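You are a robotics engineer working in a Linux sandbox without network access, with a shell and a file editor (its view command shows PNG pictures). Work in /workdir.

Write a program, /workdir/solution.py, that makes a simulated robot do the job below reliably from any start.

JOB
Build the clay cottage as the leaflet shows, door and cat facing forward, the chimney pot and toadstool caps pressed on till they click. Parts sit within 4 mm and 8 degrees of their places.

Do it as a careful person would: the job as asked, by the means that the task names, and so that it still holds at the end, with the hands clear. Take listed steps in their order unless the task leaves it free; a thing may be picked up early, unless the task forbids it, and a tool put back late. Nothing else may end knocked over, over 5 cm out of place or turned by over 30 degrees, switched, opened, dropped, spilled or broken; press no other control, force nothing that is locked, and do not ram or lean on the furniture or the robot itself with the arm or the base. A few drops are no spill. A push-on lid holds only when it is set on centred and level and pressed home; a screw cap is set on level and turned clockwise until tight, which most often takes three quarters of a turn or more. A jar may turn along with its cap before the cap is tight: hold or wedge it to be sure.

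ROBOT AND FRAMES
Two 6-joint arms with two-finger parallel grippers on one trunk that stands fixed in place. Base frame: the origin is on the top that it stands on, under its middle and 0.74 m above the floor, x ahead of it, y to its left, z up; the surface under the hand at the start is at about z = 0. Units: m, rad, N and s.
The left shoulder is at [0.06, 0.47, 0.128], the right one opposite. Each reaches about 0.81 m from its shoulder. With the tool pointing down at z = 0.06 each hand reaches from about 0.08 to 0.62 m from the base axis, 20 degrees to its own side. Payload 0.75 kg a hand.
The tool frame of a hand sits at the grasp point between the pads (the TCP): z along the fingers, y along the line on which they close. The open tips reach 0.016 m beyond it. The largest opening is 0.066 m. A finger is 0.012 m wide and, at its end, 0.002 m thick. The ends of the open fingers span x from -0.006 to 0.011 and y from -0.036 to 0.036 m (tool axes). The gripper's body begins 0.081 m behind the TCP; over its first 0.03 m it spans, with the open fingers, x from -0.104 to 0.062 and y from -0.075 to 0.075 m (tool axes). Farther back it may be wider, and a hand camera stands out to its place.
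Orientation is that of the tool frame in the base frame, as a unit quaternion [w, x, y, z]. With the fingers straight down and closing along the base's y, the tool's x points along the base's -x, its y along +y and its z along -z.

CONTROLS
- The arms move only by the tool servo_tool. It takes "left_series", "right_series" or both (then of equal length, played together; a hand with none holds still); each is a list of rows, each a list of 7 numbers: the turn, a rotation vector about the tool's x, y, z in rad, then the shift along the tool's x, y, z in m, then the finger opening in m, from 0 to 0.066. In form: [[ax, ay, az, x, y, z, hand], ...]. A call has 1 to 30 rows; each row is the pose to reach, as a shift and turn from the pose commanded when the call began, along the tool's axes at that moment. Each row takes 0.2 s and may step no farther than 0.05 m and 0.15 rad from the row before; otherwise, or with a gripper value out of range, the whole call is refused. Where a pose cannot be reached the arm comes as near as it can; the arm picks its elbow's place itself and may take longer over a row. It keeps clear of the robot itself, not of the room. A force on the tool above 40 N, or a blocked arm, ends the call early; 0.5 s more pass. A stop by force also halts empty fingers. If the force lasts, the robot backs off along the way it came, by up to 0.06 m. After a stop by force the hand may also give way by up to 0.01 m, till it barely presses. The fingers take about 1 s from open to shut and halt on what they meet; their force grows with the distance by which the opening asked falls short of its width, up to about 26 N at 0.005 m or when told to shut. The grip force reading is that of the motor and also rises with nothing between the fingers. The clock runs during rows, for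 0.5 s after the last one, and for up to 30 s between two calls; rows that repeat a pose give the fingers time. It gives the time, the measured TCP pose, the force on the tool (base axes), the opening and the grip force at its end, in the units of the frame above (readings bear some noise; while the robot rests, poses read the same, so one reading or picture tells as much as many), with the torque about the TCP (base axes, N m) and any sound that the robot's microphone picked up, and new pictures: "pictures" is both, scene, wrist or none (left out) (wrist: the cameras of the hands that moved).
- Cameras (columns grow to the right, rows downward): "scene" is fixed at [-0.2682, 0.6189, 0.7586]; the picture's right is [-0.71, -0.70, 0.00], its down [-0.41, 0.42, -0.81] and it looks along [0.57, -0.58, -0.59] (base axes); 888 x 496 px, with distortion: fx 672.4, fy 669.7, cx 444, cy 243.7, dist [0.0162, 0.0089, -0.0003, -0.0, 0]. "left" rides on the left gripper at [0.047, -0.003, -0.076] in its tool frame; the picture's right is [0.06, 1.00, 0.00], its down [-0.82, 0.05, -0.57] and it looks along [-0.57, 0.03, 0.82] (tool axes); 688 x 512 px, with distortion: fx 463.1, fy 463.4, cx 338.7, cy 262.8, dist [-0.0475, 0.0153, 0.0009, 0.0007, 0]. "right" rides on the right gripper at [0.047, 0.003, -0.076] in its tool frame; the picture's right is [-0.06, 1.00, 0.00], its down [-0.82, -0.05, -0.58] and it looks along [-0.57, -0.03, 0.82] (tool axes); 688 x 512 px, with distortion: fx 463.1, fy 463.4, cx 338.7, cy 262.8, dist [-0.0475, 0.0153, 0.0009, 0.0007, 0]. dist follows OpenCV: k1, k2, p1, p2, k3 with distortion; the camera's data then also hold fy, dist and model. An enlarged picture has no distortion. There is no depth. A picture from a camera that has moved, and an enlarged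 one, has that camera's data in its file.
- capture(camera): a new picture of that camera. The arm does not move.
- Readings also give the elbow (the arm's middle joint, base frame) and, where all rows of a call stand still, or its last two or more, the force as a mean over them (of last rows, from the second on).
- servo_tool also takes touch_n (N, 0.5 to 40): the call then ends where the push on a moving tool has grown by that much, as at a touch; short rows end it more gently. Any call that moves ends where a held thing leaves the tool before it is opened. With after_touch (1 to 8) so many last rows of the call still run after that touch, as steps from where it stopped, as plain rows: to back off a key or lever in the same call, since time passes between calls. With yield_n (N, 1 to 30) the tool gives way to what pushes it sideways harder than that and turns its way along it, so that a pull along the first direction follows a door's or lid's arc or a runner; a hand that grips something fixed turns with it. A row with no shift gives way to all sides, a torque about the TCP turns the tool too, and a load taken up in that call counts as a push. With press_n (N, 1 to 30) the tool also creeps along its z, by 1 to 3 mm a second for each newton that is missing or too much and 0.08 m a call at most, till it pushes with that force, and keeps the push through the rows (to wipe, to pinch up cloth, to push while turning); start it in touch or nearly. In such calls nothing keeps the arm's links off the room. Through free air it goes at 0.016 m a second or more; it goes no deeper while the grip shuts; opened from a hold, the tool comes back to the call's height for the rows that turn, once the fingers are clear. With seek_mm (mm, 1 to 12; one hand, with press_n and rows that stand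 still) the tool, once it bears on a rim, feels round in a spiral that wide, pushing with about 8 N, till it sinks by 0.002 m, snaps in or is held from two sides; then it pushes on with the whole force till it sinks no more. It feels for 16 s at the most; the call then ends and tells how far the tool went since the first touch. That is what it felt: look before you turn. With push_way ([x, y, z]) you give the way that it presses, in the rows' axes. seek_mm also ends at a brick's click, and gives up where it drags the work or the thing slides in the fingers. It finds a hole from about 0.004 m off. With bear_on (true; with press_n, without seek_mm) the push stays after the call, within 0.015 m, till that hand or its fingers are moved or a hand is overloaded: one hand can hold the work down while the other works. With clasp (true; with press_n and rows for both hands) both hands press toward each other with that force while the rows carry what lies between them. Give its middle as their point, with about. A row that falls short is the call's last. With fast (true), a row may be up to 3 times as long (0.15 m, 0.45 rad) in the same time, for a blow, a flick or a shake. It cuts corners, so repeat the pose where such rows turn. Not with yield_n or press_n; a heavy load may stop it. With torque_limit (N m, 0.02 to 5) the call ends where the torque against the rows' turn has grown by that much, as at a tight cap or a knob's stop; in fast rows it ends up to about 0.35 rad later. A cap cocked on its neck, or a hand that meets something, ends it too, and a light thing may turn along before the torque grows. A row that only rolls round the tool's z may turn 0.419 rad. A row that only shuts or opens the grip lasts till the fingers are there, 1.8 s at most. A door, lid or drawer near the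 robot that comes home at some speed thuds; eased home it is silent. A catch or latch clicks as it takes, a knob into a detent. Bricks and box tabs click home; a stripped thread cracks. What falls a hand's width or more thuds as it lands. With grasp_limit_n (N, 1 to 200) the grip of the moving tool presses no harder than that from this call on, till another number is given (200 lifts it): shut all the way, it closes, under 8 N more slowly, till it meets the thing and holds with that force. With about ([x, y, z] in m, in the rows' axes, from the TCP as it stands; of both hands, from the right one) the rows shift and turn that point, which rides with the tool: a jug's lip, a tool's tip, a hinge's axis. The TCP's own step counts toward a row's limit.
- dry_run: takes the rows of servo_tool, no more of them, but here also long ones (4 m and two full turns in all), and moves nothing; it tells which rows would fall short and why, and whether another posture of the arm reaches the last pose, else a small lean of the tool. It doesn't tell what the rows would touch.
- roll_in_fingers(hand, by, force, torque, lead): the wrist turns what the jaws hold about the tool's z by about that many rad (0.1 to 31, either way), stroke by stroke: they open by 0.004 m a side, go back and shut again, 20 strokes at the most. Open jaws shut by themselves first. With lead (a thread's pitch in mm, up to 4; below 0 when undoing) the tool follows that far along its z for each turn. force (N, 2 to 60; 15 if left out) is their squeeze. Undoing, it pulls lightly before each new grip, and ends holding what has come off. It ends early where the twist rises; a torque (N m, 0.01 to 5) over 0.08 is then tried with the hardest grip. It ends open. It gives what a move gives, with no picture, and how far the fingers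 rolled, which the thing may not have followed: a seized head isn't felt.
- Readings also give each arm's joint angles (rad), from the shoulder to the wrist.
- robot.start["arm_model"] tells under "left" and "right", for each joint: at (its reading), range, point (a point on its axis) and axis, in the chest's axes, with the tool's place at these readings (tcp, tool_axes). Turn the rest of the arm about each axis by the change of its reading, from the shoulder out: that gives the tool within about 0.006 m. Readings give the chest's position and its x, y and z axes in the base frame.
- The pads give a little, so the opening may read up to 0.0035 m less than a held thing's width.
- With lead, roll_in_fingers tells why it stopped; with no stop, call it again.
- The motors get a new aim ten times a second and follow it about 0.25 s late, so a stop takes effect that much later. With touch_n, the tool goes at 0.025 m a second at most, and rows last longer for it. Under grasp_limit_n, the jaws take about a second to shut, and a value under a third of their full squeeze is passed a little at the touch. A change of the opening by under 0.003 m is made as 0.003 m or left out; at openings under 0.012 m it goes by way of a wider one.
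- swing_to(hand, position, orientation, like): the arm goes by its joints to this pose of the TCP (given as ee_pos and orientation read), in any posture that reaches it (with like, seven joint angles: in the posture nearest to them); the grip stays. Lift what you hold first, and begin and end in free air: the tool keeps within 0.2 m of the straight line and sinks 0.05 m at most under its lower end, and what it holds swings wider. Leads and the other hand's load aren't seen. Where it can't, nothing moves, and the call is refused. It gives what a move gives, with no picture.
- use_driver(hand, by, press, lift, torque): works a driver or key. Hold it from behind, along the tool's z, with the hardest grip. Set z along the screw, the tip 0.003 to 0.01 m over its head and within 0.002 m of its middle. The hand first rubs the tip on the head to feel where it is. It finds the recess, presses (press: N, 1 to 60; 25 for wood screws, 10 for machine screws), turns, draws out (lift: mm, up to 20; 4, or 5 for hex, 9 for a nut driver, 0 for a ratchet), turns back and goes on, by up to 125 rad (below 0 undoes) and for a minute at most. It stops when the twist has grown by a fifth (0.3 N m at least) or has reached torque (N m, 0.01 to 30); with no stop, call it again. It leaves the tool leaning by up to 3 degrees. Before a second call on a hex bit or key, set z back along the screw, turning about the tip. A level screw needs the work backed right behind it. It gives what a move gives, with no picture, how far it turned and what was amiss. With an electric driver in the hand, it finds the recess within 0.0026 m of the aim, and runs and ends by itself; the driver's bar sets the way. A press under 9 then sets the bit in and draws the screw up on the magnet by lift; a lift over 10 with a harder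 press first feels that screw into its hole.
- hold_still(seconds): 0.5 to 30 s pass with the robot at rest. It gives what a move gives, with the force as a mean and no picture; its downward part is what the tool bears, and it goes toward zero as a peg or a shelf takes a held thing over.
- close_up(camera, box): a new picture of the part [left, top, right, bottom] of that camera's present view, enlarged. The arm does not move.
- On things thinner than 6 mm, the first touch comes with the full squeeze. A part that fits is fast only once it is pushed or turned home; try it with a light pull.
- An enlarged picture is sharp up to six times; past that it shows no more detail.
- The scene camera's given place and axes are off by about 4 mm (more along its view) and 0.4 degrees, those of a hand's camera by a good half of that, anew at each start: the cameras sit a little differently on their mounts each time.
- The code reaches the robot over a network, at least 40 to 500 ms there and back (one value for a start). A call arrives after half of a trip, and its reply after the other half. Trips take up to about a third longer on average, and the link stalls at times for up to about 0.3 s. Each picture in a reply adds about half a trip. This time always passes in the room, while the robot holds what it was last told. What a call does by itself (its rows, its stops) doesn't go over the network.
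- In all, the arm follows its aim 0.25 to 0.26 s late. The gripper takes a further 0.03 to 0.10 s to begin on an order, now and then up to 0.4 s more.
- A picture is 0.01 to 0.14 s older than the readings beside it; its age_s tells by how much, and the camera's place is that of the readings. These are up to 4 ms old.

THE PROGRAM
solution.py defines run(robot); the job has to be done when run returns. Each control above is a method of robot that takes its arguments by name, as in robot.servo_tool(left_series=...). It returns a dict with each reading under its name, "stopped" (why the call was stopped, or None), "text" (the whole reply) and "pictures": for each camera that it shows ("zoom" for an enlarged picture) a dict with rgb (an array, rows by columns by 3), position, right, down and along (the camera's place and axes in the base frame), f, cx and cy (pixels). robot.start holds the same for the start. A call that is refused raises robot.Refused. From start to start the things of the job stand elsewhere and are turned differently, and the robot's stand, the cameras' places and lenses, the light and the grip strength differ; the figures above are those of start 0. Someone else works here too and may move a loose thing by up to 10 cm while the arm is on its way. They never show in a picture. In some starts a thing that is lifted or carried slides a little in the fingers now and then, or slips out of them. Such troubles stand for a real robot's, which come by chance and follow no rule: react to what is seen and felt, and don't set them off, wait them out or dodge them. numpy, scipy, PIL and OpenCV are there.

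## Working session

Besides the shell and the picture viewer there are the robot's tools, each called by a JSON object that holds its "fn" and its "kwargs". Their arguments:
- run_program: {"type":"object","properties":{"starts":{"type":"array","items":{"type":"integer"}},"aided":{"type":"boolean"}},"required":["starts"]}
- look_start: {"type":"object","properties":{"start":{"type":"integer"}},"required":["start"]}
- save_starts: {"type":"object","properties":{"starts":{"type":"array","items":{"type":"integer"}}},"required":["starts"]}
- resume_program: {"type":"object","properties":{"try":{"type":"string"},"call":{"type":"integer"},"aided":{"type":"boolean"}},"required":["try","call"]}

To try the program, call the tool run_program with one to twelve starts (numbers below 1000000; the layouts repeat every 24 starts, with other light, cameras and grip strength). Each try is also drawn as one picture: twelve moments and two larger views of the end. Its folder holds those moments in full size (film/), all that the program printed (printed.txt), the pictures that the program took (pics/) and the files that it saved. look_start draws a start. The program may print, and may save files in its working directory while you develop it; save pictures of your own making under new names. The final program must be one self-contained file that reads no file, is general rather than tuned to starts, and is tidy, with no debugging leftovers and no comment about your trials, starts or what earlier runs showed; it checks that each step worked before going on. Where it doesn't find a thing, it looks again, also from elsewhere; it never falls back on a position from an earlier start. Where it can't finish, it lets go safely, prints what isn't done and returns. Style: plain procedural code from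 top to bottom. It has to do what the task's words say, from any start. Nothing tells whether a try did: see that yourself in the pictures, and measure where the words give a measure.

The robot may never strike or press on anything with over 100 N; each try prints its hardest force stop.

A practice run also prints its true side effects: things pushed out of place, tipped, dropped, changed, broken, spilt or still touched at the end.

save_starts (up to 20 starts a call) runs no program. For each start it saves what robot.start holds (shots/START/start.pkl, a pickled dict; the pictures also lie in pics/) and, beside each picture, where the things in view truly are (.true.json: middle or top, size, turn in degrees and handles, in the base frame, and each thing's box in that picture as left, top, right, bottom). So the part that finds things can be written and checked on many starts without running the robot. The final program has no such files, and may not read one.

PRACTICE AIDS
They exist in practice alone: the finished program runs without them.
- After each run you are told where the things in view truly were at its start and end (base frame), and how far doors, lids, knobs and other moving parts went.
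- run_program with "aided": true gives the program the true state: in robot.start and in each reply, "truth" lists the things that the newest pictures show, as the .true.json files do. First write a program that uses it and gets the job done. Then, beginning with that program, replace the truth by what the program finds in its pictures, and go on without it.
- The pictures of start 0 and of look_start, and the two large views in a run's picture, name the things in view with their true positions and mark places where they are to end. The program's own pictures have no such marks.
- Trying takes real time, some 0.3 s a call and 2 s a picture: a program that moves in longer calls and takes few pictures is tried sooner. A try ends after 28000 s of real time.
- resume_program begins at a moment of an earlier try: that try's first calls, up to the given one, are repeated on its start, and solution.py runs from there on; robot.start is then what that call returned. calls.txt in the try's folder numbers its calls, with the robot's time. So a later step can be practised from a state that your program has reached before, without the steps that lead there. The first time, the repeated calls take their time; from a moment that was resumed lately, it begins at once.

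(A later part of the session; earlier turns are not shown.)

```bash
cd /workdir; wc -l src/*.py dev/*.py; cat src/1_geometry.py src/2_shapes.py
```

```text
   139 src/1_geometry.py
   155 src/2_shapes.py
   191 src/3_vision.py
   134 src/4_arms.py
   319 src/5_world.py
   191 src/6_plans.py
   336 src/7_handling.py
    96 src/8_job.py
     3 src/build.py
    37 dev/cal.py
  1561 dev/cottage.py
    21 dev/devrun.py
    46 dev/dry.py
     8 dev/ed.py
    48 dev/fingerfit.py
    45 dev/kin.py
    34 dev/lag.py
    55 dev/lawnfit.py
    67 dev/shape.py
   117 dev/tools.py
   108 dev/trk.py
    25 dev/vis.py
  3736 total
"""Builds the clay cottage of the leaflet with two arms and their hand cameras.

The cameras survey the table, which also calibrates the arms. Each part is then looked at, picked up,
lined up over its place by sight, lowered in and checked. Poses are 4 x 4 matrices in metres; the
dimensions of the parts are written in millimetres.
"""
from itertools import product
from types import SimpleNamespace as Record

import cv2
import numpy as np
from numpy.linalg import inv, norm
from scipy.spatial import ConvexHull
from scipy.spatial.transform import Rotation

MM = 0.001
DEG = np.pi / 180
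UP = np.array([0.0, 0.0, 1.0])


class Trouble(Exception):
    """A step did not work out."""


# ---------------------------------------------------------------- poses

def frame(rotation=np.eye(3), position=(0, 0, 0)):
    pose = np.eye(4)
    pose[:3, :3], pose[:3, 3] = rotation, position
    return pose


def shift(x=0.0, y=0.0, z=0.0):
    return frame(position=(x, y, z))


def turn(axis, angle):
    i, j = {"x": (1, 2), "y": (2, 0), "z": (0, 1)}[axis]
    pose = np.eye(4)
    pose[i, i] = pose[j, j] = np.cos(angle)
    pose[i, j], pose[j, i] = -np.sin(angle), np.sin(angle)
    return pose


def twist(step):
    """The pose made of a shift and a rotation vector."""
    return frame(Rotation.from_rotvec(step[3:]).as_matrix(), step[:3])


def untwist(pose):
    return np.r_[pose[:3, 3], Rotation.from_matrix(pose[:3, :3]).as_rotvec()]


def adjoint(pose):
    """Carries a small twist from the frame of the pose to the frame that it is given in."""
    matrix = np.zeros((6, 6))
    matrix[:3, :3] = matrix[3:, 3:] = pose[:3, :3]
    matrix[:3, 3:] = np.cross(pose[:3, 3], pose[:3, :3].T).T
    return matrix


def carried(cov, pose):
    return adjoint(pose) @ cov @ adjoint(pose).T


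def spread(*sigmas):
    """The covariance of a twist from three deviations in mm and three in degrees."""
    return np.diag(np.r_[np.multiply(sigmas[:3], MM), np.multiply(sigmas[3:], DEG)] ** 2 + 1e-14)


def apply(pose, points):
    return points @ pose[:3, :3].T + pose[:3, 3]


def unit(vectors):
    return vectors / (norm(vectors, axis=-1, keepdims=True) + 1e-12)


def moved(pose, step):
    return frame(pose[:3, :3], pose[:3, 3] + step)


def between(start, end, part):
    return start @ twist(untwist(inv(start) @ end) * part)


# ---------------------------------------------------------------- arm kinematics

SHOULDER = {"left": np.array([0.06, 0.47, 0.128]), "right": np.array([0.06, -0.47, 0.128])}
JOINT_SIGNS = {"left": np.array([-1, 1, 1, -1, 1, -1]), "right": np.ones(6)}
UPPER_ARM, FOREARM, WRIST_TO_TCP = np.array([0.05955, 0, 0.3]), 0.3, 0.1997
JOINT_LOW = np.array([-3.0, -1.75, 0.30, -2.9, 0.20, -3.0])
JOINT_HIGH = np.array([3.0, 1.20, 3.05, 2.9, 2.15, 3.0])


def links(side, q):
    """The frames at the six joints and, last, of the tool."""
    waist = frame(position=SHOULDER[side]) @ turn("z", q[0])
    shoulder = waist @ turn("y", q[1])
    elbow = shoulder @ shift(*UPPER_ARM) @ turn("y", q[2])
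    forearm = elbow @ shift(z=FOREARM) @ turn("z", q[3])
    wrist = forearm @ turn("y", q[4])
    hand = wrist @ turn("z", q[5])
    return waist, shoulder, elbow, forearm, wrist, hand, hand @ shift(z=WRIST_TO_TCP)


def forward(side, q):
    return links(side, q)[-1]


def jacobian(side, q):
    """The tool's shift and turn in base axes for a change of each joint."""
    *joints, tool = links(side, q)
    axes = np.array([joint[:3, k] for joint, k in zip(joints, (2, 1, 1, 2, 1, 2))])
    levers = tool[:3, 3] - np.array([joint[:3, 3] for joint in joints])
    return np.c_[np.cross(axes, levers), axes].T


def inverse(side, tool):
    """The joint angles for a pose of the tool, with the elbow up; the arm is stretched if it is too far."""
    x, y, z = tool[:3, 3] - tool[:3, 2] * WRIST_TO_TCP - SHOULDER[side]
    upper, kink = norm(UPPER_ARM), np.arctan2(UPPER_ARM[0], UPPER_ARM[2])
    bend = np.arccos(np.clip((x * x + y * y + z * z - upper ** 2 - FOREARM ** 2) / (2 * upper * FOREARM), -1, 1))
    lean = np.arctan2(np.hypot(x, y), z) - np.arctan2(FOREARM * np.sin(bend), upper + FOREARM * np.cos(bend))
    waist = np.arctan2(y, x)
    rest = (turn("z", waist) @ turn("y", lean + bend)).T @ tool
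    return np.array([waist, lean - kink, bend + kink, np.arctan2(rest[1, 2], rest[0, 2]),
                     np.arccos(np.clip(rest[2, 2], -1, 1)), np.arctan2(rest[2, 1], -rest[2, 0])])


def joint_room(q):
    return min(np.min(q - JOINT_LOW), np.min(JOINT_HIGH - q))


def pointing(position, heading=0.0, tilt=0.0):
    """A tool that points down, with its camera behind it as seen along the heading, tilted ahead."""
    return frame(position=position) @ turn("z", heading) @ turn("y", np.pi - tilt)


# ---------------------------------------------------------------- shapes

def ring(x, y, z, radius, radius_y=None, corners=32):
    angles = np.arange(corners) * 2 * np.pi / corners
    return np.c_[x + radius * np.cos(angles), y + (radius_y or radius) * np.sin(angles), np.full(corners, z)]


def rect(x, y, z, length, width):
    return np.array([[x + a * length / 2, y + b * width / 2, z] for a, b in ((-1, -1), (1, -1), (1, 1), (-1, 1))])


def block(x, y, low, high, length, width, bevel=0.0):
    ends = [rect(x, y, z, length - 2 * bevel, width - 2 * bevel) for z in (low, high)]
    return np.vstack(ends + [rect(x, y, z, length - cut, width - 2 * bevel + cut)
                             for z in (low + bevel, high - bevel) for cut in (0, 2 * bevel) if bevel])


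def lathe(x, y, profile, corners=32):
    return np.vstack([ring(x, y, z, radius, corners=corners) for radius, z in profile])


def rod(x, y, low, high, radius, bevel=0.8):
    return lathe(x, y, [(radius - bevel, low), (radius, low + bevel), (radius, high - bevel), (radius - bevel, high)])


def egg(x, y, z, a, b, c):
    return np.vstack([ring(x, y, z + c * np.sin(t), a * np.cos(t), b * np.cos(t), 16) for t in np.linspace(-1.4, 1.4, 9)])


def on_face(points, y):
    """Stands a flat outline up in the plane at y."""
    return np.c_[points[:, 0], np.full(len(points), y), points[:, 1]]


def solid(corners, colour, creases=False):
    """The convex hull of corners given in mm. Its sharp edges show only if it has creases."""
    points = np.asarray(corners, float) * MM
    hull = ConvexHull(points)
    planes = hull.equations
    face, corner = np.divmod(np.arange(3 * len(planes)), 3)
    neighbour = hull.neighbors.ravel()
    bend = np.sum(planes[face, :3] * planes[neighbour, :3], 1)
    edge = (face < neighbour) & (bend < 0.99999)
    centre = (points.min(0) + points.max(0)) / 2
    return Record(points=points, colour=colour, flat=False, centre=centre, radius=norm(points - centre, axis=1).max(),
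                  planes=planes[np.unique(planes.round(5), axis=0, return_index=True)[1]],
                  ends=np.c_[hull.simplices[face, (corner + 1) % 3], hull.simplices[face, (corner + 2) % 3]][edge],
                  sides=np.stack([planes[face[edge]], planes[neighbour[edge]]]), sharp=(bend[edge] < 0.6) & creases)


def mark(corners, colour, normal=UP):
    """A patch or the mouth of a hole: it shows in pictures but hides nothing."""
    patch = solid(np.vstack([corners + np.multiply(normal, lift) for lift in (0.02, 0.04)]), colour)
    patch.flat = True
    return patch


def skin(solids, pitch):
    """Points spread over the surface of the solids, about a pitch apart."""
    points = []
    for body in solids:
        if not body.flat:
            for a, b, c in body.points[ConvexHull(body.points).simplices]:
                steps = int(max(norm(a - b), norm(b - c), norm(c - a)) / pitch) + 1
                i, j = np.triu_indices(steps + 1)
                points.append(a + np.outer(i / steps, b - a) + np.outer((j - i) / steps, c - a))
    points = np.vstack(points)
    points = points[np.argsort(-norm(points - points.mean(0), axis=1))]
    return points[np.unique(np.floor(points / pitch), axis=0, return_index=True)[1]]


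def fingers(opening):
    """The two fingertips and, behind them, the fingers' roots, in the tool's frame."""
    def section(side, z, back, front, inner, outer, flare=0):
        return [[x, side * (opening / MM / 2 + y), z] for x, y in ((back, inner), (back, outer), (front, inner + flare), (front, outer))]
    tips = [solid(section(s, 16, -1.2, 8.8, -0.2, 1.5) + section(s, -20, -14.2, 16, 3.4, 17.1), "finger") for s in (-1, 1)]
    roots = [solid(section(s, -20, -14.2, 16, 3.4, 17.1) + section(s, -45, -24, 21, 4, 29), "finger") for s in (-1, 1)]
    bosses = [solid(section(s, -46, -24, 27, 3.5, 42) + section(s, -57, -30, 35, 3.5, 42) + section(s, -64, -30, 35, 3.5, 42), "finger")
              for s in (-1, 1)]
    return tips + roots + bosses


GRIPPER_BODY = [solid(block(2, 0, -81, -64, 66, 150), "finger"), solid(block(-21, 0, -125, -81, 166, 150), "finger"),
                solid(block(47, 0, -90, -70, 30, 44), "finger"), solid(rod(0, 0, -235, -125, 55), "finger")]
PINCH = np.array([3.8, 0, 16]) * MM  # the middle between the very tips of the fingers


# ---------------------------------------------------------------- the kit

def socket(holds, x, y, z, depth, heading=0, mouth=None, tight=0):
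    """The place of a part's foot in its holder's frame, how deep it slides in, and how far it must then be pressed."""
    return Record(holds=holds, seat=shift(x * MM, y * MM, z * MM) @ turn("z", heading * DEG), depth=depth * MM, mouth=mouth, tight=tight * MM)


def hole(holds, x, y, heading, size, wall):
    """A socket in a board: round if it has one size, else oblong."""
    rim = ring(0, 0, 16, size[0] / 2) if len(size) == 1 else rect(0, 0, 16, *size)
    return socket(holds, x, y, 5, 11, heading, mark(apply(shift(x, y) @ turn("z", heading * DEG), rim), "hole in " + wall))


def kind(solids, colour, symmetry=1, sockets=(), pitch=3):
    """A type of thing. Its symmetry is the number of headings in which it looks the same; 0 if it is round."""
    points = np.vstack([body.points for body in solids])
    return Record(solids=solids, colour=colour, symmetry=symmetry, sockets=list(sockets), skin=skin(solids, pitch * MM),
                  points=points, centre=(points.min(0) + points.max(0)) / 2, radius=norm(np.ptp(points, axis=0)) / 2)


def make_kinds():
    panel = solid(block(0, 0, 0, 68, 52, 6, 0.5), "cream")
    windows = [mark(on_face(ring(0, 42.4, 0, 14), 3 * side), "brown", (0, side, 0)) for side in (-1, 1)]
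    arch = np.vstack([ring(0, 43, 0, 13), rect(0, 16, 0, 26, 2)])
    door = solid(np.vstack([on_face(arch, -3), on_face(arch, -4.5)]), "blue")
    fence = [solid(block(0, 0, 0, 12.7, 44, 6, 0.5), "white"), solid(block(0, 0, 22.4, 29.2, 40, 3), "white")]
    fence += [solid(block(x, 0, 12, 38, 7.7, 5.3, 0.6), "white") for x in (-18, -6, 6, 18)]
    roof = [solid(np.vstack([block(0, 0, 6.5, 11.6, 104, 104), rect(0, 0, 42.3, 104, 0.5)]), "red"),
            solid(block(0, 0, 38, 55.6, 100, 12, 0.7), "brown"), solid(block(36, 30, 15, 40.4, 20, 20, 0.7), "slate"),
            solid(rod(36, 30, 40, 49.6, 4), "slate"), solid(block(0, 0, 0, 7, 58, 58), "red")]
    cat = [solid(block(0, 0, 0, 13, 22, 18, 0.6), "slate"), solid(egg(0, -2, 41, 9.2, 7.9, 7.9), "orange"),
           solid(egg(0, 0, 24, 10, 8.6, 13), "orange"), solid(lathe(9, 6, [(2, 18), (2, 32)], 10), "orange"),
           solid(egg(0, -6.5, 24, 5.5, 3.2, 7), "white")]
    cat += [solid(lathe(x, -2, [(3.2, 46), (0.2, 54)], 10), "orange") for x in (-5.6, 5.6)]
    lawn_holes = [hole("light", -25, 15, 0, [38.8], "green")]
    lawn_holes += [hole("log", -25 + x, 15 + y, 0, [14.8], "green") for x, y in product((-36, 36), repeat=2)]
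    lawn_holes += [hole(holds, x, y, heading, [52.8, 6.8], "green") for holds, x, y, heading in
                   (("door", -25, -21, 0), ("wall", -25, 51, 0), ("wall", -61, 15, 90), ("wall", 11, 15, 90))]
    lawn_holes += [hole("stem", x, y, 0, [14.8], "green") for x, y in ((72, 4), (60, 50))]
    lawn_holes += [hole("cat", 68, -50, 0, [22.8, 18.8], "green")]
    lawn_holes += [hole("fence", x, -62, 0, [44.8, 6.8], "green") for x in (-66, 16)]
    rack_holes = [hole(holds, 0, 34.3 * (k - 2.5), 0, [46.5 if holds == "fence" else 54.5, 8.5], "wood")
                  for k, holds in enumerate(("door", "wall", "wall", "wall", "fence", "fence"))]
    stand_holes = [hole("log" if y > -44 else None, x, y, 0, [16.5], "wood") for y in (44, 0, -44) for x in (-24, 24)]
    leaning = turn("y", 0.516)
    return {
        "lawn": kind([solid(block(0, 0, 0, 16, 196, 152), "green")], "green", 1, lawn_holes + [socket("roof", -25, 15, 66.5, 6.5)], 5),
        "rack": kind([solid(block(0, 0, 0, 16, 80, 201), "wood", True)], "wood", 1, rack_holes, 5),
        "stand": kind([solid(block(0, 0, 0, 16, 88, 128), "wood", True)], "wood", 1, stand_holes, 5),
        "leaflet": kind([solid(apply(leaning, block(2, 0, 0, 302, 4, 425)), "white")], "white", pitch=12),
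        "light": kind([solid(rod(0, 0, 0, 19, 19), "white"),
                       solid(lathe(0, 0, [(3, 19), (4.7, 26), (0.4, 36)], 12), "yellow")], "white", 0),
        "log": kind([solid(rod(0, 0, 0, 68, 7), "brown")], "brown", 0),
        "wall": kind([panel] + windows, "cream", 2),
        "door": kind([panel, door], "cream"),
        "roof": kind(roof, "red", 1, [socket("pot", 36, 30, 40.4, 4.4, tight=4.6)]),
        "pot": kind([solid(rod(0, 0, 0, 26, 9), "orange"), solid(rod(0, 0, 20, 26, 10, 1), "orange")], "orange", 0),
        "stem": kind([solid(rod(0, 0, 0, 38, 7), "white"), solid(rod(0, 0, 37, 46, 3.9), "white")], "white", 0,
                     [socket("cap", 0, 0, 38, 4, tight=4)]),
        "cap": kind([solid(lathe(0, 0, [(16, 0), (16, 6), (14.6, 9), (12.7, 12), (9.2, 14.6), (5.2, 16.4), (2, 17.2)]), "red")], "red", 0),
        "cat": kind(cat, "orange"),
        "fence": kind(fence, "white", 2),
    }


KINDS = make_kinds()
```

```bash
cd /workdir; cat src/3_vision.py
```

```text
# ---------------------------------------------------------------- fitting shapes to a picture

# For each colour, against that of the table: the middle and the spread of log(red / green) and of
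# log(blue / green), and the range of log(brightness).
COLOURS = {
    "green": (-0.68, -0.55, 0.25, 0.25, -1.9, 0.6), "red": (1.05, 0.25, 0.42, 0.2, -2.0, 0.3),
    "orange": (0.68, -0.8, 0.2, 0.32, -1.5, 0.2), "brown": (0.3, -0.15, 0.14, 0.16, -1.9, -0.55),
    "wood": (0.22, -0.24, 0.08, 0.13, -0.9, 0.25), "cream": (0.0, -0.06, 0.05, 0.06, -0.7, 0.6),
    "white": (-0.01, 0.15, 0.06, 0.055, -0.45, 1.0), "slate": (-0.15, 0.17, 0.09, 0.1, -1.2, 0.05),
    "blue": (-0.65, 0.9, 0.35, 0.35, -2.0, 0.0), "yellow": (0.08, -0.35, 0.08, 0.18, -0.2, 0.6),
    "finger": (0.0, 0.17, 0.3, 0.3, -4.0, -0.75), "table": (0.0, 0.0, 0.05, 0.05, -0.5, 0.25),
}


def tone(view, rgb):
    """Redness, blueness and brightness against the table's, and how near the colour is to being overexposed."""
    level = np.log((rgb + 6) / (view.table + 6))
    glare = np.clip((rgb.max(-1) - 232) / 18, 0, 1)
    return np.stack([level[..., 0] - level[..., 1], level[..., 2] - level[..., 1], level[..., 1], glare], -1)


def likeness(tones, colour, shade=0.0):
    red, blue, red_spread, blue_spread, dark, bright = COLOURS[colour]
    off = ((tones[..., 0] - red) / red_spread) ** 2 + ((tones[..., 1] - blue) / blue_spread) ** 2
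    off = off / (1 + 3 * tones[..., 3] + 2 * shade) + ((np.clip(tones[..., 2], dark - shade, bright) - tones[..., 2]) / 0.15) ** 2
    return 1 / (1 + (off / 3) ** 2)


def table_colour(rgb, guess):
    """The colour near the guess that fills much of the picture, or the guess if there is none."""
    pixels, colour = cv2.blur(rgb, (5, 5))[::6, ::6].reshape(-1, 3), guess
    for width in (0.12, 0.08, 0.05):
        off = abs(tone(Record(table=colour), pixels))
        alike = (off[:, 0] < width) & (off[:, 1] < width) & (off[:, 2] < 0.5)
        if alike.mean() < 0.08:
            return guess
        colour = np.median(pixels[alike], 0)
    return colour


def project(view, points):
    return points[..., :2] / np.maximum(points[..., 2:], 1e-3) * view.focal + view.centre


def sample(image, pixels, border=cv2.BORDER_REPLICATE):
    places = pixels.reshape(-1, pixels.shape[-2], 2).astype(np.float32)
    return cv2.remap(image, places, None, cv2.INTER_LINEAR, borderMode=border).reshape(pixels.shape[:-1] + image.shape[2:])


def hidden(eye, points, body, grow=0.0):
    """Which of the points a solid hides from the eye."""
    rays = points - eye
    nearest = np.clip(rays @ (body.centre - eye) / np.sum(rays * rays, 1), 0, 1)
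    near = np.flatnonzero(norm(eye + nearest[:, None] * rays - body.centre, axis=1) < body.radius + 2 * abs(grow))
    result = np.zeros(len(points), bool)
    if len(near):
        rate = rays[near] @ body.planes[:, :3].T
        rate[abs(rate) < 1e-12] = 1e-12
        crossing = -(body.planes[:, :3] @ eye + body.planes[:, 3] - grow) / rate
        result[near] = np.where(rate < 0, crossing, 0).max(1) < np.where(rate > 0, crossing, 1).min(1).clip(None, 1)
    return result


def outline(view, seen, solids, others=(), spacing=4.0, whole=False):
    """Points on the edges of a shape that show in the picture, with their outward normals there.

    Seen is the shape's pose in the camera's frame; others are such poses, with solids, of what may hide it.
    """
    eye, rows = inv(seen)[:3, 3], [np.zeros((0, 7))]
    for k, body in enumerate(solids):
        facing = body.sides[..., :3] @ eye + body.sides[..., 3] > 0
        corners, rim = apply(seen, body.points), facing[0] != facing[1]
        shown = (rim | (facing[0] & body.sharp)) & (corners[body.ends, 2] > 0.01).all(1)
        if not shown.any():
            continue
        pixels, (a, b) = project(view, corners), body.ends[shown].T
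        lengths = np.minimum(norm(pixels[b] - pixels[a], axis=1), 4000)
        marks = np.arange(spacing / 2, lengths.sum(), spacing)
        edge = np.searchsorted(np.cumsum(lengths), marks).clip(0, len(lengths) - 1)
        part, a, b = 1 - (np.cumsum(lengths)[edge] - marks) / lengths[edge], a[edge], b[edge]
        part = part * corners[a, 2] / (part * corners[a, 2] + (1 - part) * corners[b, 2])
        normals = unit(pixels[b] - pixels[a])[:, ::-1] * [1, -1]
        normals *= np.sign(np.sum(normals * (pixels[a] - project(view, apply(seen, body.centre))), 1) + 1e-9)[:, None]
        rows.append(np.c_[body.points[a] + part[:, None] * (body.points[b] - body.points[a]), normals,
                          np.full(len(a), k), rim[shown][edge]])
    rows = np.vstack(rows)
    total = len(rows)
    if total and not whole:
        rows = rows[sample(view.free, project(view, apply(seen, rows[:, :3])), cv2.BORDER_CONSTANT) > 0.99]
    points, normals, owner = rows[:, :3], rows[:, 3:5], rows[:, 5].astype(int)
    colours = np.array([body.colour for body in solids])[owner]
    shown, inner = np.ones(len(rows), bool), rows[:, 6] == 0
    outward = np.c_[normals, np.zeros(len(rows))] @ seen[:3, :3] * apply(seen, points)[:, 2:] / view.focal
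    beyond = eye + 3 * (points + 2.5 * outward - eye)
    for k, body in enumerate(solids):
        if not body.flat and len(solids) > 1:
            shown &= (owner == k) | ~hidden(eye, points, body, -1e-5)
            if (colours == body.colour).any():
                inner |= (owner != k) & (colours == body.colour) & hidden(eye, beyond, body)
    for pose, bodies in others:
        nearer = apply(inv(pose) @ seen, points + unit(eye - points) * 0.003)
        for body in bodies:
            if not body.flat:
                shown &= ~hidden(inv(pose)[:3, 3], nearer, body, 0.001)
    return Record(points=points[shown], normals=normals[shown], outward=outward[shown], colours=colours[shown],
                  inner=inner[shown], share=shown.sum() / max(total, 1))


def profiles(view, seen, line, reach):
    """How well each spot across each point of an outline suits as that edge, and the light there."""
    pixels = project(view, apply(seen, line.points))
    across = pixels[:, None] + np.arange(-reach - 3, reach + 4)[:, None] * line.normals[:, None]
    along = line.normals[:, None, ::-1] * [1, -1]
    rgb = np.maximum(sum(sample(view.rgb, across + side * along) for side in (-1.3, 0, 1.3)) / 3, 0)
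    tones = tone(view, rgb)
    inside, outside = (tones[:, :-6] + tones[:, 1:-5]) / 2, (tones[:, 6:] + tones[:, 5:-1]) / 2
    step = tones[:, 4:-2] - tones[:, 2:-4]
    contrast, fit = np.sqrt(step ** 2 @ [1.5, 1.5, 1, 0]), np.zeros(step.shape[:2])
    for colour in set(line.colours):
        k = line.colours == colour
        if colour.startswith("hole in "):
            darker = np.clip(step[k, :, 2] * 10, 0, 1) * np.clip((outside[k, :, 2] - inside[k, :, 2]) * 6, 0, 1)
            fit[k] = likeness(outside[k], colour.split()[-1]) * darker
        else:
            apart = np.where(line.inner[k, None], 0.6, 1 - 0.7 * likeness(outside[k], colour))
            fit[k] = (0.1 + 0.9 * likeness(inside[k], colour, view.shade)) * apart
    suits = contrast / (contrast + 0.15) * fit * (sample(view.free, across[:, 3:-3], cv2.BORDER_CONSTANT) > 0.99)
    return pixels, suits, (rgb / 255) ** 2.2


def edges(view, seen, line, reach):
    """The picture's best edge near each point of an outline, to a fraction of a pixel, and how well it suits."""
    pixels, suits, light = profiles(view, seen, line, reach)
    rows = np.arange(len(pixels))[:, None]
    best = (suits * np.exp(-0.5 * (np.arange(-reach, reach + 1) / reach) ** 2)).argmax(1)[:, None]
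    window = light[rows, best + np.arange(7)]
    window = window / (window.mean(1, keepdims=True) + 0.005)
    slope = np.sum(np.diff(window, axis=1) * (window[:, 4:6].mean(1) - window[:, 1:3].mean(1))[:, None], 2)
    slope = np.maximum(slope - 0.25 * slope[:, 1:5].max(1, keepdims=True), 0) * [0.3, 1, 1, 1, 1, 0.3] + 1e-9
    offset = best[:, 0] - reach + slope @ np.arange(-2.5, 3) / slope.sum(1)
    return pixels + line.normals * offset[:, None], suits[rows, best][:, 0]


def slopes(view, seen, line):
    """How far each point of an outline moves outward in the picture for a twist of the shape."""
    points = apply(seen, line.points)
    depth = -np.sum(line.normals * points[:, :2], 1) / points[:, 2]
    gradient = (np.c_[line.normals, depth] * view.focal / points[:, 2:]) @ seen[:3, :3]
    return np.c_[gradient, np.cross(line.points, gradient)]


def rough_fit(view, seen, line, cov):
    """The pose within the covariance that lays the outline on the most edges, by a narrowing random search."""
    random, root = np.random.default_rng(0), np.linalg.cholesky(cov)
    effect = slopes(view, seen, line) @ root
    reach = int(np.clip(3 * np.percentile(norm(effect, axis=1), 80), 4, 45))
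    suits = profiles(view, seen, line, reach)[1].astype(np.float32)
    trials = np.vstack([np.zeros(6), random.normal(size=(1500, 6))])
    for blur in np.geomspace(max(reach / 7, 1), 1, 4):
        soft = cv2.GaussianBlur(cv2.dilate(suits, np.ones((1, 2 * int(blur / 2) + 1))), (0, 1), blur)
        soft = np.pad(soft - soft.mean(1, keepdims=True), ((0, 0), (1, 1)))
        columns = np.clip(np.rint(trials @ effect.T) + reach + 1, 0, 2 * reach + 2).astype(int)
        worth = soft[np.arange(len(effect)), columns].mean(1) - 0.002 * np.sum(trials * trials, 1)
        best = trials[np.argsort(-worth)[:40]]
        scatter = inv(np.linalg.cholesky(4 * np.eye(6) + effect.T @ effect / len(effect) / (blur / 2) ** 2))
        trials = np.vstack([best, np.repeat(best, 20, 0) + random.normal(size=(800, 6)) @ scatter])
    return seen @ twist(root @ best[0])


def track(view, guess, solids, cov, others=(), spacing=4.0):
    """Fits a shape to the picture from a guess of its pose in the camera's frame; None if too little shows."""
    line = outline(view, guess, solids, others, spacing * 1.5)
    if len(line.points) < 8:
        return None
    seen, prior = rough_fit(view, guess, line, cov), inv(cov)
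    for reach in (5, 3, 2):
        line = outline(view, seen, solids, others, spacing)
        if len(line.points) < 12:
            return None
        found, suits = edges(view, seen, line, reach)
        for _ in range(4):
            misses = np.sum((found - project(view, apply(seen, line.points))) * line.normals, 1)
            effect, weights = slopes(view, seen, line), 0.3 * spacing * suits / (1 + (misses / (0.3 * reach)) ** 2)
            info, away = effect.T @ (effect * weights[:, None]), untwist(inv(guess) @ seen)
            pull = effect.T @ (weights * misses)
            step = np.linalg.solve(info + prior, pull - prior @ away)
            seen = seen @ twist(step)
    return Record(seen=seen, info=info, pull=pull - info @ step, cov=inv(info + prior), share=line.share, count=len(misses),
                  score=float(np.mean(suits * (abs(misses) < 1.2))), stray=float(np.sqrt(away @ prior @ away)))
```

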